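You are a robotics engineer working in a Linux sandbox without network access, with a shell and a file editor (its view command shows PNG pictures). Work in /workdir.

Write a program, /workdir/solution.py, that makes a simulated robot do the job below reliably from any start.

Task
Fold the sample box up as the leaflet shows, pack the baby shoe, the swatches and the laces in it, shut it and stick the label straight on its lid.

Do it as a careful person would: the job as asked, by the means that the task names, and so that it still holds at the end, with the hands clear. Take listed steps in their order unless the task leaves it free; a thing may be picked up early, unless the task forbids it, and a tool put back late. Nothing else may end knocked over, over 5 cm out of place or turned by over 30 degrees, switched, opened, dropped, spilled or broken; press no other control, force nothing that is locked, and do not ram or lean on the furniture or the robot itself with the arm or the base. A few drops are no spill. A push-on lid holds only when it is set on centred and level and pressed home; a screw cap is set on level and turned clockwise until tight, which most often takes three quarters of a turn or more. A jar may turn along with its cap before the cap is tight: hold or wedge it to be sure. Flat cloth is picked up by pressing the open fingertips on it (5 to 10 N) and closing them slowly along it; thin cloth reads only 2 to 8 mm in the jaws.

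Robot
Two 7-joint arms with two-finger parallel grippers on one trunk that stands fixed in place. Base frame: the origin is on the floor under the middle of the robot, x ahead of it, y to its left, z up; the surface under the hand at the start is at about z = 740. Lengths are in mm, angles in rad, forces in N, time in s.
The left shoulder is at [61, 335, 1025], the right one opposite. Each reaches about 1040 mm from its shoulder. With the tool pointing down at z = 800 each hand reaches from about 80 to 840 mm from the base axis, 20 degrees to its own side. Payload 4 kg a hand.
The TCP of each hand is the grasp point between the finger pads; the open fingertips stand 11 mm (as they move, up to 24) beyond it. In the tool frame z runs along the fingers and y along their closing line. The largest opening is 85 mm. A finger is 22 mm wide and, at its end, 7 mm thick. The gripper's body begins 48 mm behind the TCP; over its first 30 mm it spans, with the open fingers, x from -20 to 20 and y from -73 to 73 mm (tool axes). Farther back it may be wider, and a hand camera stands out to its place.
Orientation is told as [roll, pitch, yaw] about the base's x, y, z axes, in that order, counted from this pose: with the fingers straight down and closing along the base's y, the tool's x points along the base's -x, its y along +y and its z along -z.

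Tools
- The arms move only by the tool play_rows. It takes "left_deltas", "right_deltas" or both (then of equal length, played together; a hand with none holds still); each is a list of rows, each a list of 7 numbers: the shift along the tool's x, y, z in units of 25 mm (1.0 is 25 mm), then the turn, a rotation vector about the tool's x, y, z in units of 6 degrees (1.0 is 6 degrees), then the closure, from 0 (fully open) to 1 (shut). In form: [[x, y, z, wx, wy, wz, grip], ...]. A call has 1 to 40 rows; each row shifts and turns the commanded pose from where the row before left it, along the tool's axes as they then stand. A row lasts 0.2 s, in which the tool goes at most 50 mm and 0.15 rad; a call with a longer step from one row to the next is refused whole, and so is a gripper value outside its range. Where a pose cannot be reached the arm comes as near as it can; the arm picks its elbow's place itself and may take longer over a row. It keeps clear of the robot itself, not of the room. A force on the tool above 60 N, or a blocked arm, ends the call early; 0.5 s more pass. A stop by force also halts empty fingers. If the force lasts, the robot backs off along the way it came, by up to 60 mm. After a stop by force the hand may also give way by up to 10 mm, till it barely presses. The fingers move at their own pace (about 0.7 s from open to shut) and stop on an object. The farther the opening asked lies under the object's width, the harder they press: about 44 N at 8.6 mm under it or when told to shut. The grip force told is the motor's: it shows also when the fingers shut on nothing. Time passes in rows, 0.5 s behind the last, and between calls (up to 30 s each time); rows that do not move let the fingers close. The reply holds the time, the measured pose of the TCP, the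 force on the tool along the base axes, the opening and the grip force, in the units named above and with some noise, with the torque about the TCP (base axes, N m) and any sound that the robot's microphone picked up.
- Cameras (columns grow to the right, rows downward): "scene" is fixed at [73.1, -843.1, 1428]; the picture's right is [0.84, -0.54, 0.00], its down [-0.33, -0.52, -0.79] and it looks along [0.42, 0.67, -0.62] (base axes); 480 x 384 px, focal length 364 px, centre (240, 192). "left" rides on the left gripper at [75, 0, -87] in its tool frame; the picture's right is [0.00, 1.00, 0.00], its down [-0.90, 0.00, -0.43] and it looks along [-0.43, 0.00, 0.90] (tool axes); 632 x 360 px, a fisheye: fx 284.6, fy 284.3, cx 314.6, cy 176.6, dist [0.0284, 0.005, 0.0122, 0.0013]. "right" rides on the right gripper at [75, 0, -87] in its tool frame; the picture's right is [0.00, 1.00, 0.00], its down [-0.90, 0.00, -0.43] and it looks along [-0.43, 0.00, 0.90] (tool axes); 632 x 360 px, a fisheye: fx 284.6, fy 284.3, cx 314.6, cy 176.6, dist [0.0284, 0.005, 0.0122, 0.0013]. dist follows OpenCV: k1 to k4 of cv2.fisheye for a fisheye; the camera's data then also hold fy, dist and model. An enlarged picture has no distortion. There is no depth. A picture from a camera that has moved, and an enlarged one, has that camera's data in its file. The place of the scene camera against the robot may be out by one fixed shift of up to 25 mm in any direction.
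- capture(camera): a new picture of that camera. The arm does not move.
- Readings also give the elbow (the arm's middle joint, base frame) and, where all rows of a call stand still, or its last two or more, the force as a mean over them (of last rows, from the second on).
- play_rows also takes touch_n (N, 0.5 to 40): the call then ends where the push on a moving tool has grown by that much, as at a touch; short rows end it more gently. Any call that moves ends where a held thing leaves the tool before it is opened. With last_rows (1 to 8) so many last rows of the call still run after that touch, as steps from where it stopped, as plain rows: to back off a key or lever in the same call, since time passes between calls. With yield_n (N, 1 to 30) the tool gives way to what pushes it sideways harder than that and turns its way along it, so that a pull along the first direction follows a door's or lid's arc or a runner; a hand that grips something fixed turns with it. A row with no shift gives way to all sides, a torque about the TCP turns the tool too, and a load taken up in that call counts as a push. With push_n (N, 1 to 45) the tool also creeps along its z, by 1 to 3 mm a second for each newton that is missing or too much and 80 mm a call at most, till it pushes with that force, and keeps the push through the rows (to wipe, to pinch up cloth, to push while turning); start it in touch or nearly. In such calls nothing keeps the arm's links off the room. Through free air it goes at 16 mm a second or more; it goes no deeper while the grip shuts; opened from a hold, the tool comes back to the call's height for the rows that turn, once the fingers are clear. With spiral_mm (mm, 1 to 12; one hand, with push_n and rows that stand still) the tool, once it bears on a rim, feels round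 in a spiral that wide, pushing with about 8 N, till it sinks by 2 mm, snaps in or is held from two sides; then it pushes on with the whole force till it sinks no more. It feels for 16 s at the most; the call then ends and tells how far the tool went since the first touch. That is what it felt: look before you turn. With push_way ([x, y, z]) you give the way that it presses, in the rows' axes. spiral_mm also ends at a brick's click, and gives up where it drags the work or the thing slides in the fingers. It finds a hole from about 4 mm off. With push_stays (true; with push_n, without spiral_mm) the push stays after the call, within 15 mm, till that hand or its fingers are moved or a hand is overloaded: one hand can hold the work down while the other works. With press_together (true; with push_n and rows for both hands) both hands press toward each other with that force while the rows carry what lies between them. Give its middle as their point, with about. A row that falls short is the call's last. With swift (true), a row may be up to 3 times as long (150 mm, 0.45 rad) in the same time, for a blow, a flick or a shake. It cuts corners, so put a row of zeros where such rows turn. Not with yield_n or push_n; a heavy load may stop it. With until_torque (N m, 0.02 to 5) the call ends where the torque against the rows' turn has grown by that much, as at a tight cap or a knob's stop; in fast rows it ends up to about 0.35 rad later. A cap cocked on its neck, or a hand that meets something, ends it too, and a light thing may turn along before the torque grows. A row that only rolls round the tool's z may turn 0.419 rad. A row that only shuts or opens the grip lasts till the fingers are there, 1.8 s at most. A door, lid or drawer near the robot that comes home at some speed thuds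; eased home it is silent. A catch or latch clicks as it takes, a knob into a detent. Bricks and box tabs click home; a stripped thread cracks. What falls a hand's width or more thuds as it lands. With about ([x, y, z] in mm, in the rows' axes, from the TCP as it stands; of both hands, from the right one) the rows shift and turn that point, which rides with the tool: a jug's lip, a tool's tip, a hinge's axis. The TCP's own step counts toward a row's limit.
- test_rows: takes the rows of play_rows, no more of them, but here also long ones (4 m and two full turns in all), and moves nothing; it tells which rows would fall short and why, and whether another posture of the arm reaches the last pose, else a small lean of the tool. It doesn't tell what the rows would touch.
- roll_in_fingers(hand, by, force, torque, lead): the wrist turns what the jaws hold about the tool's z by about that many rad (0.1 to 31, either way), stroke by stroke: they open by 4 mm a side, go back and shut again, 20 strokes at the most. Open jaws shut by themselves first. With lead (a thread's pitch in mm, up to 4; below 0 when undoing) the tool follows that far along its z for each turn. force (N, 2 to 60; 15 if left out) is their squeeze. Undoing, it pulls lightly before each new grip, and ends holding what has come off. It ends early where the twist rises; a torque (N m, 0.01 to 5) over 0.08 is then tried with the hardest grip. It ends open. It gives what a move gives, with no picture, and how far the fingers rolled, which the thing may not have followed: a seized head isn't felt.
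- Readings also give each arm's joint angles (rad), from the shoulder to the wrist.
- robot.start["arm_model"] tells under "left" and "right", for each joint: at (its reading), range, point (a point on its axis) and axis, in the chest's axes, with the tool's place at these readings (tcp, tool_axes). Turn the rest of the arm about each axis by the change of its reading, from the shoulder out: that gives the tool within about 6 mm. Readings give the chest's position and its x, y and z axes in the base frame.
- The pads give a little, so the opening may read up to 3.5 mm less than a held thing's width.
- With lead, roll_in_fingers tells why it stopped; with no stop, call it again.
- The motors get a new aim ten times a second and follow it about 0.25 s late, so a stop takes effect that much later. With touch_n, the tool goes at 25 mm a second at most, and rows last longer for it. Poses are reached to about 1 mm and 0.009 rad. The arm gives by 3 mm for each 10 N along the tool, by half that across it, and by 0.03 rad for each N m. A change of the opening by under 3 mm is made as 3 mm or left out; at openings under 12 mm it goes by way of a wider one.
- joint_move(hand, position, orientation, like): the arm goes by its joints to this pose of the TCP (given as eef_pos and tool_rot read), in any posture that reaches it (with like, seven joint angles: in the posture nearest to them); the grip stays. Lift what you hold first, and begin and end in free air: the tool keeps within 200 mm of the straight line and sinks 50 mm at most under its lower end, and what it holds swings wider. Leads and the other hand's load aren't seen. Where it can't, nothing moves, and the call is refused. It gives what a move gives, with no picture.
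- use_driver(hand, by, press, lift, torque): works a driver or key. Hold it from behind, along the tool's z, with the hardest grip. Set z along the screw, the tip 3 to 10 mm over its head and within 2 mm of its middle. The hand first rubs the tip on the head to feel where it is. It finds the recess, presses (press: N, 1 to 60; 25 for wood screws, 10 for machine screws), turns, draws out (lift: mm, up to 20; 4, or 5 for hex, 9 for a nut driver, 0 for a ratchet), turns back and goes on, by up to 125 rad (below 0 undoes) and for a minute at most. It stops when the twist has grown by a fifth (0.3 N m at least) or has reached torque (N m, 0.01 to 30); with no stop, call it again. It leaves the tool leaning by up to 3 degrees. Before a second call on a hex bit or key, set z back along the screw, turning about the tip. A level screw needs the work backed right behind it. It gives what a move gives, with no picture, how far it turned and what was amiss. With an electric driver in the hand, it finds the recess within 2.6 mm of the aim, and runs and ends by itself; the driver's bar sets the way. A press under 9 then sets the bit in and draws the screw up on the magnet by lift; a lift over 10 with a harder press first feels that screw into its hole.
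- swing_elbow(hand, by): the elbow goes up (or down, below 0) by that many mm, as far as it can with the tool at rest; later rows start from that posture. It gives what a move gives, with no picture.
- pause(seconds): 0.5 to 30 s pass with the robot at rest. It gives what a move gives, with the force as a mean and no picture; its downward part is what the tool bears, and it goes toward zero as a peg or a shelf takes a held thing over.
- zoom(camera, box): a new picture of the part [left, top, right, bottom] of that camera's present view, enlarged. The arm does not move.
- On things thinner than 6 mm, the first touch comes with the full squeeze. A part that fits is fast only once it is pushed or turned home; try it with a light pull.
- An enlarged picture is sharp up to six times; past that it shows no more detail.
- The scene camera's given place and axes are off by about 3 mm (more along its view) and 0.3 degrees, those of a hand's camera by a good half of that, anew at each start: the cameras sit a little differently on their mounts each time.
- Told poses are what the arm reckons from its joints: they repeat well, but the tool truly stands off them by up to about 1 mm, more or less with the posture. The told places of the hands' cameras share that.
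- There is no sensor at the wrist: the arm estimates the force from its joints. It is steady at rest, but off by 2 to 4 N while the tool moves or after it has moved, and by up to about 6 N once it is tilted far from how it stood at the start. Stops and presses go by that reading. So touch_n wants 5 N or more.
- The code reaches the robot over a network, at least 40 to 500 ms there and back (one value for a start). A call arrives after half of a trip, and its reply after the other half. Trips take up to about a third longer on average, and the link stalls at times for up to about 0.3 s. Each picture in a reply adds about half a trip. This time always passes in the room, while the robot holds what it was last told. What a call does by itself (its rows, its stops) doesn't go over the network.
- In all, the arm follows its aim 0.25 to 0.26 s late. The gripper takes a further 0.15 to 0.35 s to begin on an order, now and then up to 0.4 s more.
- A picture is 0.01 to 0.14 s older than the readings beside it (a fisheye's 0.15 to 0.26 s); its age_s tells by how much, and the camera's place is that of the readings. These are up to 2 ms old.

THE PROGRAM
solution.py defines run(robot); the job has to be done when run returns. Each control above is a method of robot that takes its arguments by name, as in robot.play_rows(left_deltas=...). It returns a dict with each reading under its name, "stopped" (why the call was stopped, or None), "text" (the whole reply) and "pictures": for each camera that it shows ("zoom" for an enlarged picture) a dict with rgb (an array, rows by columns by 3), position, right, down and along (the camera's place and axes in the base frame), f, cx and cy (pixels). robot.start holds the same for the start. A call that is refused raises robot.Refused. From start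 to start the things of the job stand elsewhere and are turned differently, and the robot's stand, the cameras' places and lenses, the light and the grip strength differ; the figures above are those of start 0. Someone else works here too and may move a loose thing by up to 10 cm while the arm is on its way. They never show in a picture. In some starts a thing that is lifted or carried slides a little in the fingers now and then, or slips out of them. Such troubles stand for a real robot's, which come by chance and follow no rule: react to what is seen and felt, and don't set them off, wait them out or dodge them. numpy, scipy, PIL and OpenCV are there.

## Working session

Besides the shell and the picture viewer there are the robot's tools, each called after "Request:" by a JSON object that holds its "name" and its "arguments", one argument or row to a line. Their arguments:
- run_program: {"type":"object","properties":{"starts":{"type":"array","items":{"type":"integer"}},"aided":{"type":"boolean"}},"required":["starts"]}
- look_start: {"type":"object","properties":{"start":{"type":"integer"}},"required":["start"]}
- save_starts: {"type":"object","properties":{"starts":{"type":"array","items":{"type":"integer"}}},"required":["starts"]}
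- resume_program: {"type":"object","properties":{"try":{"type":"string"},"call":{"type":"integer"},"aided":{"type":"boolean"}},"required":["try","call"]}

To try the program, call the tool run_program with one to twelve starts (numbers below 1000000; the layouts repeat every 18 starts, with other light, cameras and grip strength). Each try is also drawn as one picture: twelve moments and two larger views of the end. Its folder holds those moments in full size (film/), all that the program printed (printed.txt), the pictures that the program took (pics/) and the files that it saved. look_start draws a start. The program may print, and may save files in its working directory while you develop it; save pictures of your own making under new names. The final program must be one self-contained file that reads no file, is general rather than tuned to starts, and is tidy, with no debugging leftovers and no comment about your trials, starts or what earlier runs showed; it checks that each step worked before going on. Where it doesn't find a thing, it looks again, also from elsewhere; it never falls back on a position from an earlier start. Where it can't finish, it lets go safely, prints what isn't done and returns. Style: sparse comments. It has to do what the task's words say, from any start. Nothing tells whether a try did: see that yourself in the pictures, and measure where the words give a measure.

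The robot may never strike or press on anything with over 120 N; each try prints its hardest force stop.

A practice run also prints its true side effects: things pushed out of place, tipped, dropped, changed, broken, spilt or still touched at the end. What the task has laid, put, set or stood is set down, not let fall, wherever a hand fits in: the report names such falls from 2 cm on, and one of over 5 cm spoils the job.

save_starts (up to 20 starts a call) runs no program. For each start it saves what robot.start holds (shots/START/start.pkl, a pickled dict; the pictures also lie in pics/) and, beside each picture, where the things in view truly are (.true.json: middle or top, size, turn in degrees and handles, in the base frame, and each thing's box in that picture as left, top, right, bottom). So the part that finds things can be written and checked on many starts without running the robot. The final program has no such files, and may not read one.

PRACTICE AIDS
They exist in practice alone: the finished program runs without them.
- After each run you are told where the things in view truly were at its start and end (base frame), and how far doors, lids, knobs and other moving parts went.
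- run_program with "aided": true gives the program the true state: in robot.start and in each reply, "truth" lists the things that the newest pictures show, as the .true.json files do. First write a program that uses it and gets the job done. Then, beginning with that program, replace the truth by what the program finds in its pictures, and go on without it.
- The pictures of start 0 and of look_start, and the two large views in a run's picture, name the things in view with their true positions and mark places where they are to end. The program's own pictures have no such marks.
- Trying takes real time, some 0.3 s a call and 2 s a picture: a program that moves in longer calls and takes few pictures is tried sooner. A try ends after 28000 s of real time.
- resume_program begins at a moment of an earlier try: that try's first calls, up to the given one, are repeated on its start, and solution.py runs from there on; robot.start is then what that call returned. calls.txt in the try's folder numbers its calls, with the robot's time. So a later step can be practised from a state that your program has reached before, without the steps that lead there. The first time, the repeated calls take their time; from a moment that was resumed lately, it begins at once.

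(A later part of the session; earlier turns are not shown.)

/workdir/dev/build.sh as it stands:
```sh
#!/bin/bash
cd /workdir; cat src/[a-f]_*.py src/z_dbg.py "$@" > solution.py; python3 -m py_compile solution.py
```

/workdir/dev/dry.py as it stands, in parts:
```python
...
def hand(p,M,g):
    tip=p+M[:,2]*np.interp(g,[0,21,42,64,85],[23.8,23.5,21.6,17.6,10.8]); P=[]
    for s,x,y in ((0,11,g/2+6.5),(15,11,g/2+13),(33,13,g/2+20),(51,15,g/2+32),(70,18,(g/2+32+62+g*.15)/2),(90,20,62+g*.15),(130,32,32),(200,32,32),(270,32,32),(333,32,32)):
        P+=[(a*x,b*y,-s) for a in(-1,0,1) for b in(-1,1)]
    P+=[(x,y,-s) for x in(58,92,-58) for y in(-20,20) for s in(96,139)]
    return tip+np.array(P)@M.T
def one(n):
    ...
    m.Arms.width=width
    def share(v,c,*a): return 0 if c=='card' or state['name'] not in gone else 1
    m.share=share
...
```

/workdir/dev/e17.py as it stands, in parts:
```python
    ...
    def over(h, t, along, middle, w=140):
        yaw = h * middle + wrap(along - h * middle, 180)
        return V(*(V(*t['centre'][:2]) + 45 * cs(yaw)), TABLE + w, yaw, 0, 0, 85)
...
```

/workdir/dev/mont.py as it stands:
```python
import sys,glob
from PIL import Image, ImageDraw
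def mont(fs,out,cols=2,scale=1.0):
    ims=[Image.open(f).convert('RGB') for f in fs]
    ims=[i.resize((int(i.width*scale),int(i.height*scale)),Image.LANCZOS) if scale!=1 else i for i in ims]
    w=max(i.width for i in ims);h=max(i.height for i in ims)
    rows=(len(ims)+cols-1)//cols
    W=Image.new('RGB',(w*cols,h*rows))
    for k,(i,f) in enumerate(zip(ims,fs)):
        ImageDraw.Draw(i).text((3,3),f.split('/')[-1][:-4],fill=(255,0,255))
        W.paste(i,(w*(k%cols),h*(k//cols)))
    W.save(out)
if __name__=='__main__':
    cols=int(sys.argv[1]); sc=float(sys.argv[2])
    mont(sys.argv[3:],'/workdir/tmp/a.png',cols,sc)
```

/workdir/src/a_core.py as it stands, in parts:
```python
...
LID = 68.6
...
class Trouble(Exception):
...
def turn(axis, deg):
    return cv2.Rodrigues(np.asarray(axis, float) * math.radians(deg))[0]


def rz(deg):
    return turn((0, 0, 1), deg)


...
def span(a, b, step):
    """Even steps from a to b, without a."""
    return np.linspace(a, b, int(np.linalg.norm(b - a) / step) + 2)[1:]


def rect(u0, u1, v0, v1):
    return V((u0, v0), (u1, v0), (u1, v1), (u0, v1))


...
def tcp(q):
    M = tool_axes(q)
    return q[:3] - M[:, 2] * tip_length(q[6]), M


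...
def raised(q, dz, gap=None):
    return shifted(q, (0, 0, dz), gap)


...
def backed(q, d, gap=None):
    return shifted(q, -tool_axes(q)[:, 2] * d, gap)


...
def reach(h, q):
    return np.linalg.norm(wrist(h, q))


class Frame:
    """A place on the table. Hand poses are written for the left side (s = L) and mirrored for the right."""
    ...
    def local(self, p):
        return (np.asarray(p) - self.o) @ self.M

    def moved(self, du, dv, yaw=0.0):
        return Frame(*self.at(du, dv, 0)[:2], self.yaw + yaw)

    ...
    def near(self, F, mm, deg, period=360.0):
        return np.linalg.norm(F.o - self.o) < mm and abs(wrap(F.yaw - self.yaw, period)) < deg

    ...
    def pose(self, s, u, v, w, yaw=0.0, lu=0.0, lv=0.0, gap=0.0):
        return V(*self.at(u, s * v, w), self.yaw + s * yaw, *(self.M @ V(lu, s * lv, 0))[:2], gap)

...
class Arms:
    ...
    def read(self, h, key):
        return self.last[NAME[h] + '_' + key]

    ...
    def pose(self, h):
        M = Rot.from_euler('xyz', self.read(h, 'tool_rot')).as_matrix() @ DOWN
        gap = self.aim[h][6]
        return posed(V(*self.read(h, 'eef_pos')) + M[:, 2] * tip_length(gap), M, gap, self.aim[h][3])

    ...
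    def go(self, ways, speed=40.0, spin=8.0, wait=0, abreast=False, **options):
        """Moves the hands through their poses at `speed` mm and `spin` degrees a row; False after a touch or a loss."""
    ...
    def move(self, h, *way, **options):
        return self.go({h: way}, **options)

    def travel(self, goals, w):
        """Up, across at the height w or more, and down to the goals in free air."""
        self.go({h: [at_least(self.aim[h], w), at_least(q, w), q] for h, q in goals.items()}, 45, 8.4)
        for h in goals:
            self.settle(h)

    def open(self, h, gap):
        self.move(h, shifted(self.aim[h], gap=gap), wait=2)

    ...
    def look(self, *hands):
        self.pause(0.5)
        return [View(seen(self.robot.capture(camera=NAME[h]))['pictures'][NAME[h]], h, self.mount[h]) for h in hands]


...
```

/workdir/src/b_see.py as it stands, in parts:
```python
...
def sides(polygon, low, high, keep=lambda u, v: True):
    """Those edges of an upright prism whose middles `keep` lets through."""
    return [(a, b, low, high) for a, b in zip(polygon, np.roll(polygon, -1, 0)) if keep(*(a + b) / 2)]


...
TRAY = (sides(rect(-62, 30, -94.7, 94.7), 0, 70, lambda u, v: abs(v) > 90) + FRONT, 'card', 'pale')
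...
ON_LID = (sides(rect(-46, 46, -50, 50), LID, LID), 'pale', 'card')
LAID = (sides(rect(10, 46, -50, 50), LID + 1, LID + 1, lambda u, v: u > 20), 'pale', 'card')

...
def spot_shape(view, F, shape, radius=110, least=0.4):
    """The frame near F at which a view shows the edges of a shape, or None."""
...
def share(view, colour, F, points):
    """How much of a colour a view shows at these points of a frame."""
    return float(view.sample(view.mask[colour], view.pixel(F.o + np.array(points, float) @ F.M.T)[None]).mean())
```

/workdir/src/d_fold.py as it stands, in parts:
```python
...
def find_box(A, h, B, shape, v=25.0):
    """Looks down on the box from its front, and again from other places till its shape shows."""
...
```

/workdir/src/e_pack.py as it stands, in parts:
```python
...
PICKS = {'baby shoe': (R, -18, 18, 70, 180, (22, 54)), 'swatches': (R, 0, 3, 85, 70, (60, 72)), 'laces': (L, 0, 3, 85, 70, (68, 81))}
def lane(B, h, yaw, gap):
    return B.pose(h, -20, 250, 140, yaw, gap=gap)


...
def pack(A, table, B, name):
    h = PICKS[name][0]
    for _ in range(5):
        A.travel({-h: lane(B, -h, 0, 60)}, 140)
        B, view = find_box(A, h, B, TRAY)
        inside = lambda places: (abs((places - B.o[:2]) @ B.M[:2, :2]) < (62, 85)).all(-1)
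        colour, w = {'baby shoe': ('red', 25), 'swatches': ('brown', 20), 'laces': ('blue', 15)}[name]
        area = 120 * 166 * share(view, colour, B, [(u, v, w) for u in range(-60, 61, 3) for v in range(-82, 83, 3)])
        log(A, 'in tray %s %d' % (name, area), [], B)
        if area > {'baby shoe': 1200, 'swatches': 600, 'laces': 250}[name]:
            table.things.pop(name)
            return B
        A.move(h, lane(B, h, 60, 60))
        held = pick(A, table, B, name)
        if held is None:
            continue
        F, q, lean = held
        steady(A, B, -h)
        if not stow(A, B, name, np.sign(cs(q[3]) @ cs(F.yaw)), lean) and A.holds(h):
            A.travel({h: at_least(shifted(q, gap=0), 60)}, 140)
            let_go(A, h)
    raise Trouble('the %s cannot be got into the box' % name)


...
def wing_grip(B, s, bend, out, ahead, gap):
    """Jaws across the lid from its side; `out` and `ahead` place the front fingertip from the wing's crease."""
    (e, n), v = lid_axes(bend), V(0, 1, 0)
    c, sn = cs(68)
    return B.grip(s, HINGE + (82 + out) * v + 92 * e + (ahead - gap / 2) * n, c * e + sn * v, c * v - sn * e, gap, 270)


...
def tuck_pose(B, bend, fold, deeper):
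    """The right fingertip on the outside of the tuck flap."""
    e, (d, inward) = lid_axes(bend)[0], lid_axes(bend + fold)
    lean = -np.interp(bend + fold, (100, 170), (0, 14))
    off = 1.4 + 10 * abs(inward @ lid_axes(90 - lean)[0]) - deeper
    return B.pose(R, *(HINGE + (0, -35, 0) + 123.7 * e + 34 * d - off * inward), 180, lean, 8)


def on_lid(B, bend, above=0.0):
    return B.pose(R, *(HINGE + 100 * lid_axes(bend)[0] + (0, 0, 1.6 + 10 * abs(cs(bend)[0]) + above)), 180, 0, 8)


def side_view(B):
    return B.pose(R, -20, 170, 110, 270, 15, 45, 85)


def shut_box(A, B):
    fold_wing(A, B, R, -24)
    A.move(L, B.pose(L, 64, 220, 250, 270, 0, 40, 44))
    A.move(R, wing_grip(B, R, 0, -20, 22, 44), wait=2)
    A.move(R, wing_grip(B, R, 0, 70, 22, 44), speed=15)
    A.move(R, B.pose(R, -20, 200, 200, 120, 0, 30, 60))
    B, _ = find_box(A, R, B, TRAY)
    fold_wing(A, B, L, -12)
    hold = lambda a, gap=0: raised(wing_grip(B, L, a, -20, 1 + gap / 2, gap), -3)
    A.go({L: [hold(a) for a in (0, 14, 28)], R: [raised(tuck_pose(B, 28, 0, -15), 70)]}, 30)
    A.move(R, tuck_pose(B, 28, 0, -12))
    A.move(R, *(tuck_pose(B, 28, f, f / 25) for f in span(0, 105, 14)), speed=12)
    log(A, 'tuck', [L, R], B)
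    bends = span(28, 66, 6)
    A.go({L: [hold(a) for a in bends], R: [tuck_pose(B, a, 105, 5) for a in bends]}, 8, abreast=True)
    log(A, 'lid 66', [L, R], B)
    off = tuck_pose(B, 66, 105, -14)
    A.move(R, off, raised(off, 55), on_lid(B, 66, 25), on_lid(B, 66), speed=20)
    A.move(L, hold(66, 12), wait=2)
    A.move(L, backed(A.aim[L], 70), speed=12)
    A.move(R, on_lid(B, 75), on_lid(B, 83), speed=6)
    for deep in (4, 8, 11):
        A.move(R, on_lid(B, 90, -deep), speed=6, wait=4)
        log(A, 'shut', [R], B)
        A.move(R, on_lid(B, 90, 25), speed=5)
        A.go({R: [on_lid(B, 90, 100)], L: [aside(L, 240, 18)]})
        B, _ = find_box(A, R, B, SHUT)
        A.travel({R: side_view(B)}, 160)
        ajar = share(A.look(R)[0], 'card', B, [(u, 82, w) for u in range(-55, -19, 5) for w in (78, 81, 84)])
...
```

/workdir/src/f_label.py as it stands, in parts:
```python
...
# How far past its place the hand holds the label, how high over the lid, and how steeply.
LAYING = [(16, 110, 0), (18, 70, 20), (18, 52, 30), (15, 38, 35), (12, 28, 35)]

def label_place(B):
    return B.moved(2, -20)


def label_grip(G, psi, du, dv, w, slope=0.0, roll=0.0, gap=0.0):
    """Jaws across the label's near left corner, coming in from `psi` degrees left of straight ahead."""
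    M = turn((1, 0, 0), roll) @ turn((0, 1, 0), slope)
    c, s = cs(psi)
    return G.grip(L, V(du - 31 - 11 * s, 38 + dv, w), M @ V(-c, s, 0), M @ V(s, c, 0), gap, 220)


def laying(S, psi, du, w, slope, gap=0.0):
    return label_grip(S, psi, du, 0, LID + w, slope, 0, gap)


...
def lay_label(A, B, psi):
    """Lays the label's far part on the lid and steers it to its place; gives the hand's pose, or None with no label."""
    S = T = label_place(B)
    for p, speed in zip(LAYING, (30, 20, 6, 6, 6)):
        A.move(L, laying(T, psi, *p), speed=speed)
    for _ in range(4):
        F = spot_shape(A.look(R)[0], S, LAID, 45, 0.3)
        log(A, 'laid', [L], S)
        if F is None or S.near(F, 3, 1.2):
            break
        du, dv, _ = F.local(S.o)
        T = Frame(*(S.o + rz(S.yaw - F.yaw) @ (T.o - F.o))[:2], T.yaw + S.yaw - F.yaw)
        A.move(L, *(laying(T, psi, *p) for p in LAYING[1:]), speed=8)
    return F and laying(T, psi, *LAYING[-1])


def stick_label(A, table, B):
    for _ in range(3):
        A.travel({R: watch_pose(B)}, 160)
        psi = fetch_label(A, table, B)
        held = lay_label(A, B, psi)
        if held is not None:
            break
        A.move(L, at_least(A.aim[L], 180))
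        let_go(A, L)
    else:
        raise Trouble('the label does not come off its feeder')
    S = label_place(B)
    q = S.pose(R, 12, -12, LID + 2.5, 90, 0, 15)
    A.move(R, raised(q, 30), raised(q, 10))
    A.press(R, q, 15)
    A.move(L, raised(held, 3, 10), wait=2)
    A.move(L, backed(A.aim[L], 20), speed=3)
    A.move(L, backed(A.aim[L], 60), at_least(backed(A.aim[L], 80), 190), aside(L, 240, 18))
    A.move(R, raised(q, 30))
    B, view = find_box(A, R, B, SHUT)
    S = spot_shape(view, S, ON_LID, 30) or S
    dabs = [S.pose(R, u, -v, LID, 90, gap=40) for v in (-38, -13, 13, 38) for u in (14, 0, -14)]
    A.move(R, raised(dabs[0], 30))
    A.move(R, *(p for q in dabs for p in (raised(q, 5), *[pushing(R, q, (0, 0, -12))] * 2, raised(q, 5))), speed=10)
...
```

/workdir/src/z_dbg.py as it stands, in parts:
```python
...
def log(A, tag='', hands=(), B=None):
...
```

```bash
cd /workdir; for s in 3 5; do grep -A40 "^ajar" runs/044_start$s/log.txt | cut -c1-170; done; grep -A60 "^upright" runs/044_start1/log.txt | cut -c1-170; for s in 12 3 5; do ls runs/044_start$s/pics/*.png | tail -n 12 | xargs -n1 basename | tr '\n' ' '; echo; done
```

```text
ajar 0.00 t444 box-2,-1,0/0
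   spot label 0.66 (555.2,222.5,22.0) T(555,222,23)
pinch 80 t461 l[-41.9 37.8 75.4] d[0 0 -0] f[1 -1 -2] box-250,-154,-29/0
peeled t466 l[-42.4 35.4 91.5] d[1 0 -0] f[1 -2 -0] box-250,-154,-29/0
up t468 l[-42.3 37.5 184.8] d[0 0 0] f[-0 -1 -4] box-250,-154,-29/0
   spot shape 0.7 0.39 (395.6,-38.9,-6.3) T(386,-17,-5)
laid t477 l[-30.3 36.0 109.5] d[0 2 -13] f[7 -1 32] box-4,19,1/4
   spot shape 0.7 0.69 (385.7,-36.2,-6.4) T(386,-16,-5)
laid t481 l[-41.7 37.2 108.2] d[4 2 -12] f[1 -1 32] box-4,20,1/8
 !! t492 stopped in row 1 (right hand): the held thing left the tool; the commanded pose is now the measured one
   spot shape 0.6 0.72 (383.2,-17.7,-5.9) T(382,-18,-6)
box t496 box-1,-0,-0/0
   spot shape 0.8 0.60 (377.5,-35.8,-4.4) T(382,-18,-6)
   spot shape 0.6 0.73 (383.0,-17.2,-6.0) T(382,-18,-6)
box t524 box-1,-1,-0/0
   spot shape 0.7 0.77 (377.0,-34.9,-4.2) T(382,-18,-6)
   label (377.0,-34.9,-4.2) (383.0,-17.2,-6.0) T(378,-36,-4)
ajar 0.00 t483 box-1,1,-0/0
   spot label 0.66 (545.3,346.5,16.0) T(546,346,16)
pinch 80 t500 l[-42.7 38.1 75.7] d[1 -0 -1] f[-2 -3 -1] box-163,-308,-16/0
peeled t506 l[-42.8 35.6 90.4] d[1 -0 1] f[0 -4 -3] box-163,-308,-16/0
up t508 l[-42.6 38.1 184.8] d[1 -0 0] f[0 -3 -3] box-163,-308,-16/0
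   spot shape 1.3 0.34 (488.2,-16.0,0.8) T(477,5,2)
laid t517 l[-32.6 37.5 109.3] d[3 1 -13] f[5 -2 33] box-3,22,1/6
   spot shape 0.7 0.66 (479.4,-16.8,1.1) T(476,5,3)
laid t522 l[-42.6 36.2 108.7] d[5 1 -12] f[1 -2 31] box-4,22,2/9
   spot shape 0.4 0.68 (473.0,2.0,2.5) T(471,3,2)
box t538 box-2,1,-0/0
   spot shape 0.7 0.83 (470.8,-18.4,3.2) T(471,3,2)
   spot shape 0.4 0.69 (472.9,2.0,2.5) T(471,3,2)
box t567 box-2,1,-0/0
   spot shape 0.6 0.83 (470.5,-18.5,3.3) T(471,3,2)
   label (470.5,-18.5,3.3) (472.9,2.0,2.5) T(471,-19,3)
upright t370 l[66.7 -40.2 207.2] d[-3 0 -8] f[1 1 10] w2.7 box-13,-1,-0/0 B91 Lid-9 T8
wing flat t377 r[62.1 -61.3 161.1] d[1 -1 1] f[-1 2 1] w6.3 l[65.6 -40.9 207.9] d[-2 1 -9] f[-0 1 10] w3.1 box-12,-1,-0/5 Lid1 T4 RW172
   spot shape 0.5 0.82 (486.1,29.8,-0.0) T(486,29,0)
box t396 box-0,-1,0/0 Lid-11 RW102
upright t410 r[65.8 38.8 210.2] d[-2 1 -6] f[2 -1 9] w2.7 box6,-1,0/0 Lid0 T-1
wing flat t417 l[64.1 62.6 163.0] d[-1 -1 -1] f[2 0 -1] w6.3 r[65.7 40.8 210.4] d[-2 -1 -7] f[1 -2 8] w3.1 box3,1,0/0 LW172
tuck t427 l[19.3 61.3 149.8] d[1 1 -2] f[-2 -3 4] w6.3 r[-21.6 35.9 163.4] d[1 -1 -5] f[-2 -0 8] box4,-1,1/1 Lid30 T103
lid 66 t430 l[-15.6 62.7 112.3] d[-5 -1 -9] f[10 0 18] w6.3 r[-65.1 36.9 92.0] d[5 -2 -5] f[-10 -4 12] box10,3,3/1 Lid61 T98
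shut t440 r[-35.0 0.1 73.9] d[-1 -0 -7] f[-3 -3 14] box6,4,3/0 F91 Lid87 T40 RT85 LW103
   spot shape 1.4 0.38 (469.4,71.3,2.7) T(492,34,3)
   spot shape 0.5 0.60 (488.3,34.4,2.6) T(492,34,3)
box t453 box4,-1,0/0 Lid51 T44
ajar 1.00 t462 box4,-1,0/0
shut t470 r[-36.9 0.1 73.3] d[1 -0 -10] f[-5 -4 21] box5,-1,0/0 Lid88 T33
   spot shape 1.7 0.37 (463.5,64.1,2.9) T(494,34,3)
   spot shape 0.4 0.47 (481.0,34.2,2.9) T(494,34,3)
box t483 box13,-1,0/0 Lid54 T44
ajar 0.92 t492 box13,-1,0/0
shut t500 r[-35.4 -0.8 73.1] d[-1 1 -13] f[-5 -6 25] box13,-1,0/0 Lid88 T26
   spot shape 1.4 0.36 (467.7,61.7,2.8) T(494,34,3)
   spot shape 0.4 0.50 (483.0,34.2,2.9) T(494,34,3)
box t512 box11,-1,0/0 Lid55 T44
ajar 1.00 t522 box11,-1,0/0
269_right.png 273_left.png 286_right.png 293_left.png 296_left.png 300_left.png 301_right.png 313_right.png 321_left.png 324_left.png 325_right.png 338_right.png 
186_right.png 190_left.png 195_left.png 211_left.png 230_right.png 256_right.png 260_right.png 264_left.png 277_right.png 280_right.png 290_right.png 298_right.png 
199_left.png 200_right.png 204_left.png 220_left.png 239_right.png 265_right.png 269_right.png 273_left.png 286_right.png 289_right.png 299_right.png 307_right.png 
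```

```bash
cd /workdir; python3 dev/mont.py 3 0.8 runs/044_start12/pics/286_right.png runs/044_start3/pics/277_right.png runs/044_start3/pics/280_right.png runs/044_start5/pics/289_right.png runs/044_start3/pics/298_right.png runs/044_start5/pics/307_right.png runs/044_start12/pics/269_right.png $(ls runs/044_start1/pics/*.png | tail -n 2); grep -h -E "^(upright|wing|tuck|lid 66|shut)" runs/044_start{3,5}/log.txt | cut -c1-170
```

```text
upright t358 l[66.5 -39.8 205.8] d[-3 -0 -5] f[-1 2 10] w2.9 box-13,-2,1/0 B91 Lid-8 T8 RT89
wing flat t365 r[62.2 -60.3 162.3] d[1 -2 -1] f[0 6 3] w6.5 l[65.4 -40.5 205.9] d[-1 1 -5] f[-0 3 11] w3.2 box-11,-2,-0/6 Lid2 T4 RW172
upright t395 r[65.9 39.9 208.7] d[-2 0 -5] f[1 1 10] w2.9 box7,-1,0/0 Lid0 T-1 LI93
wing flat t401 l[64.4 61.5 161.8] d[-1 1 -0] f[5 -3 -2] w6.5 r[65.2 41.3 208.9] d[-1 -1 -5] f[-0 2 10] w3.2 box4,-0,0/0 LW172
tuck t410 l[18.5 60.5 148.9] d[1 1 -1] f[-1 -4 6] w6.5 r[-21.8 35.5 161.6] d[1 -0 -4] f[-1 -1 9] box3,-2,2/1 Lid29 T109
lid 66 t414 l[-19.2 61.4 103.6] d[-1 1 -0] f[7 -3 2] w5.9 r[-61.1 35.0 87.2] d[1 -0 0] f[-4 1 4] box7,1,3/0 Lid66
shut t424 r[-34.6 -0.8 67.8] d[-1 1 -1] f[0 -1 5] box2,1,2/0 Lid91 T89 LW103
upright t396 l[66.0 -39.6 208.4] d[-2 -0 -7] f[3 0 9] w2.7 box4,-0,-0/0 B91 Lid-1
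wing flat t402 r[63.7 -61.1 160.6] d[-1 -1 1] f[3 1 2] w6.5 l[65.2 -41.2 208.4] d[-1 1 -7] f[2 -1 8] w3.1 box3,-1,-0/0 RW172
upright t434 r[65.7 39.5 209.7] d[-2 1 -7] f[2 -1 9] w2.7 box4,-1,-0/0 Lid-1 T1
wing flat t440 l[63.5 61.9 162.0] d[-0 0 -0] f[3 -4 -2] w6.1 r[65.0 41.3 209.7] d[-1 -1 -7] f[2 1 9] w3.1 box1,1,1/0 LW172
tuck t450 l[19.4 61.0 148.8] d[1 1 -1] f[0 -3 2] w6.5 r[-21.4 35.6 163.6] d[0 -1 -6] f[-3 -0 7] box2,-1,2/2 Lid31 T103
lid 66 t453 l[-18.4 62.3 103.6] d[-2 -0 -0] f[4 -4 1] w6.1 r[-62.1 35.7 87.8] d[2 -1 -1] f[-4 2 2] box8,2,3/0 Lid66
shut t463 r[-35.1 -0.9 67.6] d[-1 1 -0] f[-0 2 5] box5,3,2/0 Lid91 T89 LW103
```

View /workdir/tmp/a.png

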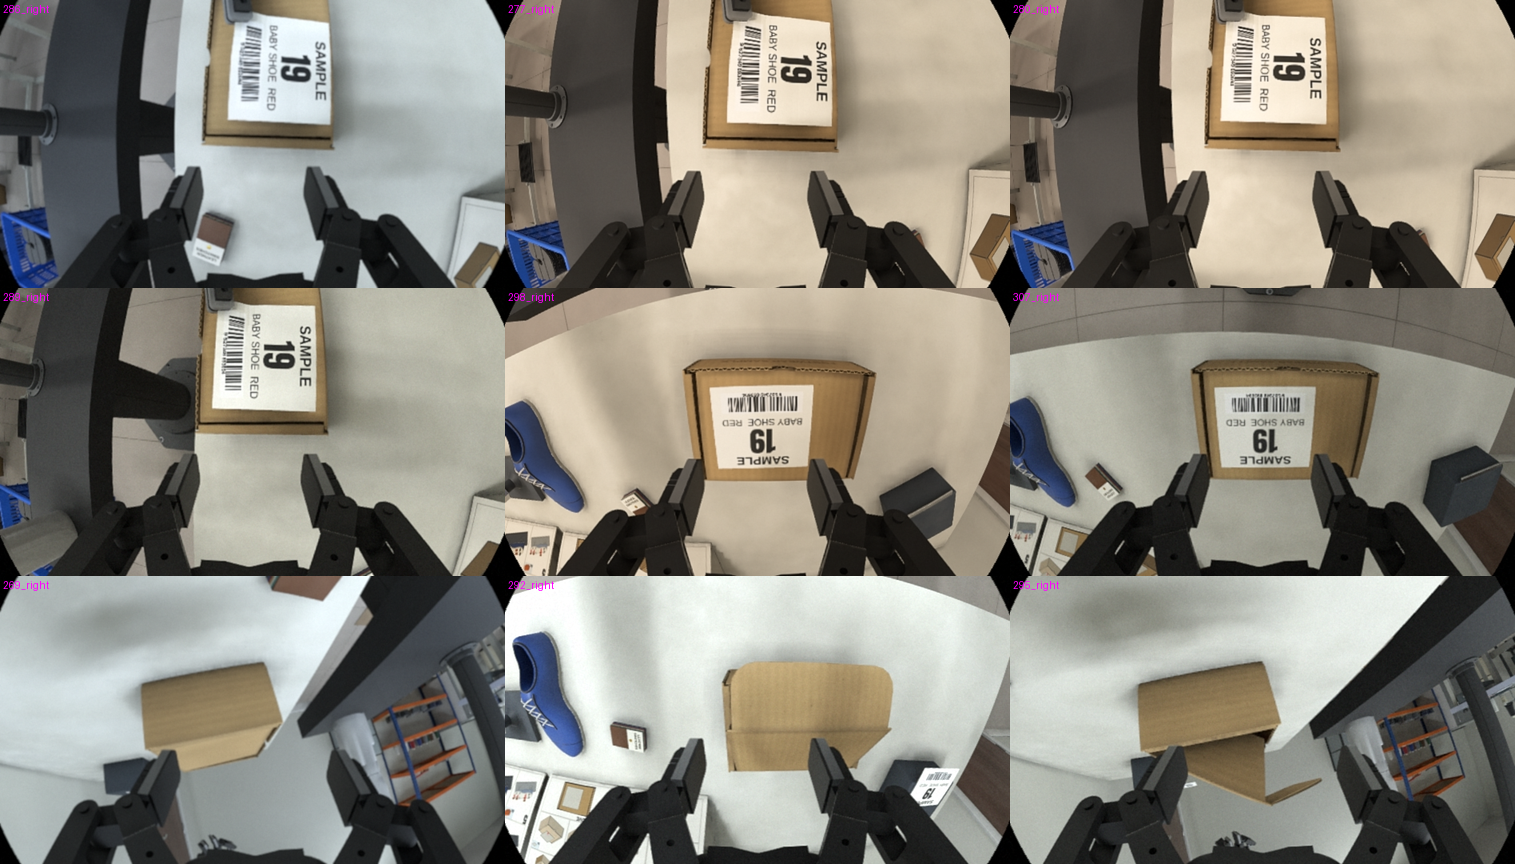

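```bash
cd /workdir; for s in 1 3 5; do echo == $s; grep -E "^(push|hem|down|pressed|loose|outside|gripped|missed|rim|slid|in tray)|!!|place|grip " runs/044_start$s/log.txt | grep -v "left the tool" | cut -c1-135; done
```

```text
== 1
   place 22.34 520.00 40.00 24 3.47 279.09 619.27 
push -2.5 t30 r[-135.5 -30.9 0.2] d[8 -1 -0] f[-14 -3 3] l[10.6 -25.0 5.1] d[-10 3 -15] f[6 -2 27] box1,1,-0/0
push -1.6 t120 r[-0.3 -239.0 0.1] d[-0 9 -2] f[-1 -12 5] l[75.1 64.2 177.2] d[0 -0 -11] f[3 3 18] w2.7 box1,0,1/0
hem t128 r[0.6 -186.1 42.2] d[-1 -1 -1] f[2 2 1] w2.7 box1,0,1/0 RO2 RT4 RI57
down t144 r[29.2 -87.1 45.3] d[-1 -1 -6] f[-1 -1 10] w16.8 box0,-1,1/0 RFe90 RBe91 RT31 RI131
pressed t153 r[31.0 -91.2 9.3] d[-3 1 -24] f[-11 -3 41] w9.7 box0,-1,1/0 RT62 RI118
 !! t156 heard: click, click
loose t156 r[31.0 -88.9 6.9] d[-3 -1 -22] f[-10 -4 36] w14.1 box0,-1,1/0 RT87 RI93
outside 0.00 clicks 2 t163 box-1,-1,1/0
push -2.0 t212 l[-0.6 238.6 0.0] d[-1 -6 -0] f[1 11 5] r[-12.7 -91.3 47.4] d[-2 -1 -11] f[-2 -2 18] w9.7 box-2,-1,-1/0
hem t219 l[0.1 185.7 41.1] d[-0 1 0] f[-1 -2 1] w2.7 box-1,-2,-1/0 LT6 LI55
down t234 l[27.6 85.0 45.0] d[0 3 -6] f[-1 1 10] w18.1 box-1,-0,-1/0 LFe90 LBe90 LO90 LT26 LI135
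pressed t242 l[28.3 89.3 7.7] d[-0 1 -20] f[-4 8 42] w9.7 box-0,-1,-1/0 LT73 LI107
 !! t245 heard: click, click
loose t245 l[28.6 87.3 6.3] d[-1 3 -19] f[-5 7 37] w14.7 box-0,-1,-1/0 LT90 LI91
outside 0.00 clicks 2 t253 box-0,-1,-1/0
   place -8.04 490.00 30.00 0 29.10 324.70 649.30 
in tray baby shoe 0 t265 box1,-1,-0/0
   grip 38.48 399.11 0 0 -260.00 
   grip 39.89 391.83 0 0 -258.00 
   grip 40.53 390.83 0 0 -258.00 
gripped t282 r[438.6 -261.2 758.6] d[-0 0 -1] f[-1 1 2] w33.2
slid t295 r[20.9 -18.1 26.9] d[0 0 -1] f[-2 -2 4] w32.3 box1,-1,-0/0
in tray baby shoe 3269 t310 box1,-0,-0/0
in tray swatches 2834 t314 box0,-0,-0/0
in tray laces 0 t320 box-2,-0,-0/0
   grip 71.28 299.06 0 0 80.00 
   grip 75.73 298.15 0 0 78.00 
gripped t331 l[345.0 261.1 742.5] d[-0 -1 0] f[-1 -0 -1] w76.4
slid t346 l[-40.1 0.8 6.3] d[0 -1 0] f[-1 0 1] w76.4 box-2,-0,-0/0
in tray laces 856 t355 box-1,-0,-0/0
== 3
   place 1.76 410.00 -80.00 3 14.00 279.44 539.84 
push -0.7 t31 r[-137.3 -30.8 0.1] d[9 -0 -0] f[-17 -0 5] l[10.6 -25.3 5.5] d[-9 4 -15] f[6 -3 27] box-0,-1,0/0
push -2.1 t120 r[-0.3 -238.5 -0.1] d[-0 7 -1] f[-1 -11 7] l[74.3 61.6 176.6] d[-0 1 -11] f[1 3 18] w3.2 box-2,0,-0/0
hem t127 r[-0.4 -184.9 41.6] d[0 -2 -0] f[2 3 0] w2.9 box-2,0,-0/0 RO3 RT5 RI56
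down t142 r[28.4 -86.5 44.8] d[-0 -1 -6] f[-2 1 14] w18.4 box-3,-2,-0/0 RBe90 RO90 RT25 RI134
pressed t152 r[30.0 -91.2 7.5] d[-2 1 -18] f[-6 -7 47] w9.2 box-3,-2,-0/0 RT72 RI108
 !! t155 heard: click, click
loose t155 r[29.7 -89.4 6.0] d[-2 -1 -17] f[-7 -5 42] w14.4 box-3,-2,-0/0 RT91 RI90
outside 0.00 clicks 2 t162 box-3,-2,-0/0
push -3.1 t208 l[-1.2 237.5 0.0] d[0 -6 -0] f[2 9 5] r[-10.7 -91.3 47.0] d[-3 -1 -7] f[0 -2 16] w9.5 box-2,-2,-0/0
hem t215 l[-0.5 185.5 41.5] d[1 1 -0] f[-0 -5 0] w3.2 box-2,-2,-0/0 LT8 LI53
down t229 l[27.7 84.1 45.7] d[0 3 -7] f[-2 -2 9] w18.4 box-2,-1,-0/0 LFe90 LBe90 LO90 LT23 LI136
pressed t237 l[28.5 88.7 7.8] d[-0 1 -19] f[-7 8 42] w9.2 box-2,-1,-0/0 LT71 LI109
 !! t240 heard: click, click
loose t240 l[28.6 86.4 6.1] d[-1 4 -18] f[-5 5 36] w14.8 box-2,-2,-0/0 LT89 LI91
outside 0.00 clicks 2 t247 box-3,-2,-0/0 B89 LT86
   place 22.98 390.00 -20.00 -9 1.59 281.16 582.40 
in tray baby shoe 0 t257 box-1,-1,-0/0
   grip 50.34 299.43 24 0 -108.00 
   grip 43.18 305.25 24 0 -110.00 
gripped t269 r[261.4 -284.3 763.3] d[-1 -0 -1] f[1 -2 4] w32.4
slid t286 r[21.1 -17.4 31.1] d[-0 -1 -1] f[0 2 0] w32.4 box-1,-1,-0/0
in tray baby shoe 3379 t300 box-1,-1,-0/0
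in tray swatches 2443 t304 box-1,-1,-0/0
in tray laces 0 t310 box-2,-1,-0/0
   grip 53.66 367.48 0 0 66.00 
   grip 53.66 367.48 0 0 66.00 
gripped t321 l[422.8 364.2 743.9] d[-0 0 -1] f[2 2 1] w76.0
slid t335 l[-40.1 0.6 7.9] d[0 -1 -1] f[0 -0 1] w76.0 box-2,-1,-0/0
in tray laces 846 t343 box-2,-1,-0/0
== 5
   place -0.41 471.00 0.00 0 7.58 328.59 622.54 
push -0.7 t31 r[-137.3 -30.3 0.2] d[10 -1 -1] f[-15 1 1] l[9.4 -25.4 5.1] d[-11 2 -18] f[8 -2 23] box-1,-1,0/0
push -1.3 t121 r[-0.5 -239.3 0.0] d[-0 8 -1] f[2 -13 4] l[74.1 66.4 177.4] d[0 -0 -11] f[1 3 17] w3.1 box-1,0,0/0
hem t128 r[1.1 -185.3 41.8] d[-1 -2 -1] f[1 2 -0] w3.1 box-1,1,0/0 RO3 RT5 RI56
down t144 r[29.2 -87.8 45.7] d[-1 0 -7] f[-3 -3 11] w18.0 box-2,-2,0/0 RFe90 RBe92 RT29 RI131
pressed t151 r[30.2 -92.3 9.0] d[-2 2 -22] f[-4 -8 40] w9.5 box-2,-2,0/0 RBe90 RT61 RI119
 !! t154 heard: click, click
loose t154 r[29.9 -90.4 6.8] d[-2 0 -20] f[-6 -7 38] w12.9 box-2,-2,0/0 RT86 RI95
outside 0.00 clicks 2 t163 box-2,-3,0/0
push -3.2 t212 l[-0.3 237.4 0.1] d[-1 -6 -1] f[2 7 3] r[-11.4 -92.3 46.6] d[-1 0 -7] f[-0 -1 9] w9.5 box-1,-2,-0/0
hem t219 l[-0.3 185.9 41.5] d[0 1 -0] f[1 -4 -1] w2.7 box-0,-1,-0/0 LI56
down t234 l[28.4 84.6 44.9] d[-0 3 -6] f[-0 -5 8] w18.7 box-1,-0,-0/0 LO90 LT22 LI136
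pressed t243 l[29.5 89.5 8.3] d[-2 0 -23] f[-5 5 40] w9.5 box-0,-0,-0/0 LT70 LI110
 !! t245 heard: click, click
loose t245 l[30.1 87.0 6.4] d[-2 3 -21] f[-5 2 38] w15.0 box-0,-1,-0/0 LT91 LI89
outside 0.00 clicks 2 t253 box-0,-1,-0/0
   place -11.25 471.00 0.00 0 30.00 297.23 621.23 
in tray baby shoe 0 t264 box-2,-1,0/0
   grip 15.50 447.77 0 0 -170.00 
   grip 11.67 441.64 0 -10 -172.00 
   grip 12.52 440.62 0 -10 -172.00 
gripped t280 r[499.9 -323.7 759.7] d[-0 -0 -2] f[-0 0 1] w32.3
slid t296 r[21.0 -18.1 29.4] d[0 0 -4] f[-3 -1 7] w32.0 box-2,-1,0/0
in tray baby shoe 3281 t311 box-1,-2,-0/0
in tray swatches 2866 t315 box-1,-2,-0/0
in tray laces 0 t321 box-1,-1,-0/0
   grip -5.16 289.23 -24 0 144.00 
   grip 24.00 390.41 0 0 146.00 
   grip 24.00 390.41 0 0 146.00 
gripped t350 l[441.5 399.2 743.7] d[-0 0 -1] f[1 -1 0] w76.5
slid t373 l[-39.7 -0.6 8.1] d[-0 1 -1] f[-0 -0 3] w76.5 box-1,-1,-0/0
in tray laces 879 t381 box-1,-0,-0/0
```

```bash
cd /workdir; python3 - <<'E'
def sub(f,a,b,n=1):
    s=open(f).read(); assert s.count(a)>=1,(f,a); open(f,'w').write(s.replace(a,b) if n==0 else s.replace(a,b,n))
f='src/e_pack.py'
sub(f,'''    h = PICKS[name][0]
    for _ in range(5):
        A.travel({-h: lane(B, -h, 0, 60)}, 140)
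        B, view = find_box(A, h, B, TRAY)
        inside = lambda places: (abs((places - B.o[:2]) @ B.M[:2, :2]) < (62, 85)).all(-1)
        colour, w = {'baby shoe': ('red', 25), 'swatches': ('brown', 20), 'laces': ('blue', 15)}[name]
        area = 120 * 166 * share(view, colour, B, [(u, v, w) for u in range(-60, 61, 3) for v in range(-82, 83, 3)])
        log(A, 'in tray %s %d' % (name, area), [], B)
        if area > {'baby shoe': 1200, 'swatches': 600, 'laces': 250}[name]:
''','''    h, areas = PICKS[name][0], []
    colour, w, least = {'baby shoe': ('red', 25, 1000), 'swatches': ('pale', 20, 300), 'laces': ('blue', 15, 250)}[name]
    for _ in range(6):
        A.travel({-h: lane(B, -h, 0, 60)}, 140)
        B, view = find_box(A, h, B, TRAY)
        areas.append(9 * 38 * 53 * share(view, colour, B, [(u, v, w) for u in range(-51, 61, 3) for v in range(-78, 79, 3)]))
        log(A, 'in tray %s %d' % (name, areas[-1]), [], B)
        if areas[-1] > areas[0] + least:
''')
sub(f,"(100, 170), (0, 14))","(100, 170, 200), (0, 14, 30))")
s=open(f).read()
a=s.index("    hold = lambda a, gap=0: raised(wing_grip"); b=s.index("    A.move(R, on_lid(B, 75)")
s=s[:a]+"    B = tuck_in(A, B)\n"+s[b:]
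a=s.index("def side_view")
s=s[:a]+'''def tuck_in(A, B):
    """The left hand lowers the lid while the right steers the tuck flap inside the front wall and then takes over."""
    hold = lambda a, gap=0: raised(wing_grip(B, L, a, -20, 1 + gap / 2, gap), -3)
    F, bends = B.moved(5, 0), np.linspace(28, 66, 8)
    A.go({L: [hold(a) for a in (0, 14, 28)], R: [raised(tuck_pose(B, 28, 0, -15), 70)]}, 30)
    A.move(R, tuck_pose(B, 28, 0, -12))
    for folded, fold in ((0, 106), (106, 118), (118, 130)):
        A.move(R, *(tuck_pose(F, 28, f, f / 25) for f in span(folded, fold, 14)), speed=12)
        log(A, 'tuck', [L, R], B)
        ways = {L: [hold(a) for a in bends], R: [tuck_pose(F, a, fold, 5) for a in bends]}
        A.go(ways, 8, abreast=True)
        log(A, 'lid 66', [L, R], B)
        if A.pose(L)[2] < A.aim[L][2] + 4:
            break
        A.go({h: way[::-1] for h, way in ways.items()}, 12, abreast=True)
    else:
        raise Trouble('the tuck flap does not go in')
    off = tuck_pose(F, 66, 105, -18)
    A.move(R, off, raised(off, 55), on_lid(F, 66, 25), on_lid(F, 66), speed=20)
    A.move(L, hold(66, 12), wait=2)
    A.move(L, backed(A.aim[L], 70), speed=12)
    return F


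'''+s[a:]
open(f,'w').write(s)
f='src/f_label.py'
sub(f,"LAYING = [(16, 110, 0), (18, 70, 20), (18, 52, 30), (15, 38, 35), (12, 28, 35)]","LAYING = [(12, 110, 0), (12, 72, 21), (9, 50, 21), (6, 36, 21), (3.5, 26, 21)]")
sub(f,"M = turn((1, 0, 0), roll) @ turn((0, 1, 0), slope)","M = turn((roll, slope, 0), 1)")
sub(f,'''def laying(S, psi, du, w, slope, gap=0.0):
    return label_grip(S, psi, du, 0, LID + w, slope, 0, gap)''','''def laying(S, psi, past, w, slope):
    return label_grip(S, psi, past, -past, LID + w, slope, slope)''')
sub(f,'''        F = spot_shape(A.look(R)[0], S, LAID, 45, 0.3)
        log(A, 'laid', [L], S)
        if F is None or S.near(F, 3, 1.2):
            break
        du, dv, _ = F.local(S.o)
        T = Frame(*(S.o + rz(S.yaw - F.yaw) @ (T.o - F.o))[:2], T.yaw + S.yaw - F.yaw)
        A.move(L, *(laying(T, psi, *p) for p in LAYING[1:]), speed=8)
    return F and laying(T, psi, *LAYING[-1])
''','''        view, = A.look(R)
        F = spot_shape(view, S, LAID, 45, 0.25)
        log(A, 'laid', [L], S)
        if F is None or S.near(F, 3, 1.2):
            break
        T = Frame(*(S.o + rz(S.yaw - F.yaw) @ (T.o - F.o))[:2], T.yaw + S.yaw - F.yaw)
        A.move(L, *(laying(T, psi, *p) for p in LAYING[1:]), speed=8)
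    return share(view, 'card', S, [(u, v, LID) for u in range(-30, 31, 5) for v in range(-35, 21, 5)]) < 0.5
''')
sub(f,"gives the hand's pose, or None with no label.","False where the hand holds none.")
sub(f,'''        held = lay_label(A, B, psi)
        if held is not None:
            break
''','''        if lay_label(A, B, psi):
            break
''')
sub(f,"raised(held, 3, 10)","raised(A.aim[L], 3, 10)")
sub('src/b_see.py',"LAID = (sides(rect(10, 46, -50, 50), LID + 1, LID + 1, lambda u, v: u > 20), 'pale', 'card')","LAID = (sides(rect(-46, 46, -50, 50), LID + 1, LID + 1, lambda u, v: u > v), 'pale', 'card')")
sub('dev/dry.py',"else 1\n","else 1\n    m.tuck0=m.tuck_in\n")
E
dev/build.sh; cat > tmp/t3.py <<'E'
import sys; sys.path.insert(0,'/workdir/dev')
from off import *
B=m.Frame(450,0,0); S=m.label_place(B)
import dry
for psi in (25,45,65,80):
    q=m.laying(S,psi,*m.LAYING[-1]); p,M=m.tcp(q); P=B.local(dry.hand(p,M,0))
    ins=(abs(P[:,0])<75)&(abs(P[:,1])<115)
    print(psi,np.round(q),round(P[ins,2].min()-70),round(P[:,2].min()),m.reach(1,q))
q=m.label_grip(S,80,12,0,m.LID+41,35,0); p,M=m.tcp(q); P=B.local(dry.hand(p,M,0)); ins=(abs(P[:,0])<75)&(abs(P[:,1])<115); print(P[ins,2].min()-70)
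E
python3 tmp/t3.py;  cd dev; NEAR=12 OMP_NUM_THREADS=1 python3 dry.py $(seq 0 17) | cut -c1-100
```

```text
Traceback (most recent call last):
  File "/workdir/tmp/t3.py", line 4, in <module>
    import dry
  File "/workdir/dev/dry.py", line 59
    def remount(s,m): pass
IndentationError: unexpected indent
  File "/workdir/dev/dry.py", line 59
    def remount(s,m): pass
IndentationError: unexpected indent
```

```bash
cd /workdir; sed -i '/m.tuck0=m.tuck_in/d' dev/dry.py; sed -i "s/def share(v,c,\*a): return 0 if/def share(v,c,*a): return 0 if/" dev/dry.py; python3 tmp/t3.py;  cd dev; NEAR=12 OMP_NUM_THREADS=1 python3 dry.py $(seq 0 17) | cut -c1-100
```

```text
25 [420.  14. 835. 237. -58.  24.   0.] 17 79 226.2899146806767
45 [417.  14. 835. 225. -43.  43.   0.] 19 85 191.2254185413988
65 [415.  14. 835. 213. -24.  58.   0.] 13 79 249.4741783837365
80 [414.  14. 835. 204.  -7.  66.   0.] 7 72 326.2372364398026
-13.520631911935311
== 0 t500 calls 198 [[460, -130, 0, 15, 300, 613], [390, -140, -12, 18, 290, 655]] psi 75 [[32, 329,
== 1 t497 calls 198 [[520, 40, 24, 3, 279, 619], [480, 30, 0, 29, 316, 641]] psi 80 [[41, 391, 0, 0,
== 2 t499 calls 198 [[460, -10, 0, 3, 316, 611], [460, 10, 0, 30, 292, 616]] psi 80 [[59, 326, 0, 0,
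== 3 t504 calls 198 [[400, -50, 3, 13, 264, 530], [390, -20, -9, 0, 281, 582]] psi 80 [[40, 301, 24,
   stow:1037 r short -220 [69, 85, 136, 125, 110, -117, -175]
   stow:1039 r short -168 [90, 65, 101, 134, 87, -84, -175]
== 4 t498 calls 198 [[450, -10, 6, 10, 285, 562], [460, -10, 0, 30, 284, 616]] psi 80 [[25, 293, 0, 
== 5 t500 calls 198 [[463, -10, 0, 15, 319, 614], [463, -10, 0, 30, 287, 618]] psi 80 [[11, 441, 0, 
   pick:1019 l hits label 0 
   pick:1022 l short -8 [5, 37, 52, 145, -93, 63, 163]
== 6 t499 calls 198 [[463, 10, 0, 30, 319, 616], [463, 10, -6, 30, 289, 624]] psi 65 [[14, 372, -12,
== 7 t498 calls 198 [[460, -60, 9, 30, 302, 547], [460, -60, -9, 30, 286, 658]] psi 60 [[38, 328, 0,
== 8 t495 calls 198 [[450, -20, 3, 3, 300, 581], [460, -10, 0, 30, 284, 616]] psi 80 [[15, 308, 0, 0
== 9 t498 calls 198 [[440, 30, 0, 27, 294, 596], [460, 60, 0, 29, 315, 637]] psi 80 [[82, 292, 0, 0,
== 10 t497 calls 198 [[463, 70, -12, 0, 300, 692], [523, 110, -12, 24, 280, 692]] psi 45 [[39, 676, 
   lift_side:840 l hits laces 5 
   peel:693 l hits laces 4 
== 11 t502 calls 198 [[540, -70, 6, 22, 389, 647], [490, -50, 0, 30, 301, 658]] psi 80 [[46, 312, 12
== 12 t497 calls 198 [[450, 20, 6, 30, 279, 566], [430, 50, -3, 30, 308, 601]] psi 80 [[20, 569, 0, 
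== 13 t499 calls 198 [[440, -120, 6, 17, 285, 550], [460, -90, -3, 30, 290, 659]] psi 80 [[38, 304, 
   fetch_label:1241 l short -10 [-41, 81, -29, 52, -29, 117, 42]
== 14 t499 calls 198 [[493, 30, 12, 30, 295, 571], [493, 30, 0, 30, 327, 652]] psi 80 [[18, 398, 0, 
   pick:1019 r hits boot 0 
== 15 t499 calls 198 [[500, 10, 0, 10, 356, 652], [500, 10, 0, 30, 326, 650]] psi 80 [[45, 347, 0, 0
   roll_side:874 l hits label 6 
== 16 t497 calls 198 [[440, 100, 0, 30, 297, 610], [390, 40, -9, 30, 288, 556]] psi 75 [[26, 390, 0,
== 17 t500 calls 198 [[400, -70, 3, 26, 269, 530], [430, -60, -6, 30, 289, 627]] psi 80 [[7, 378, 0,
   pick:1019 r hits boot 4 
```

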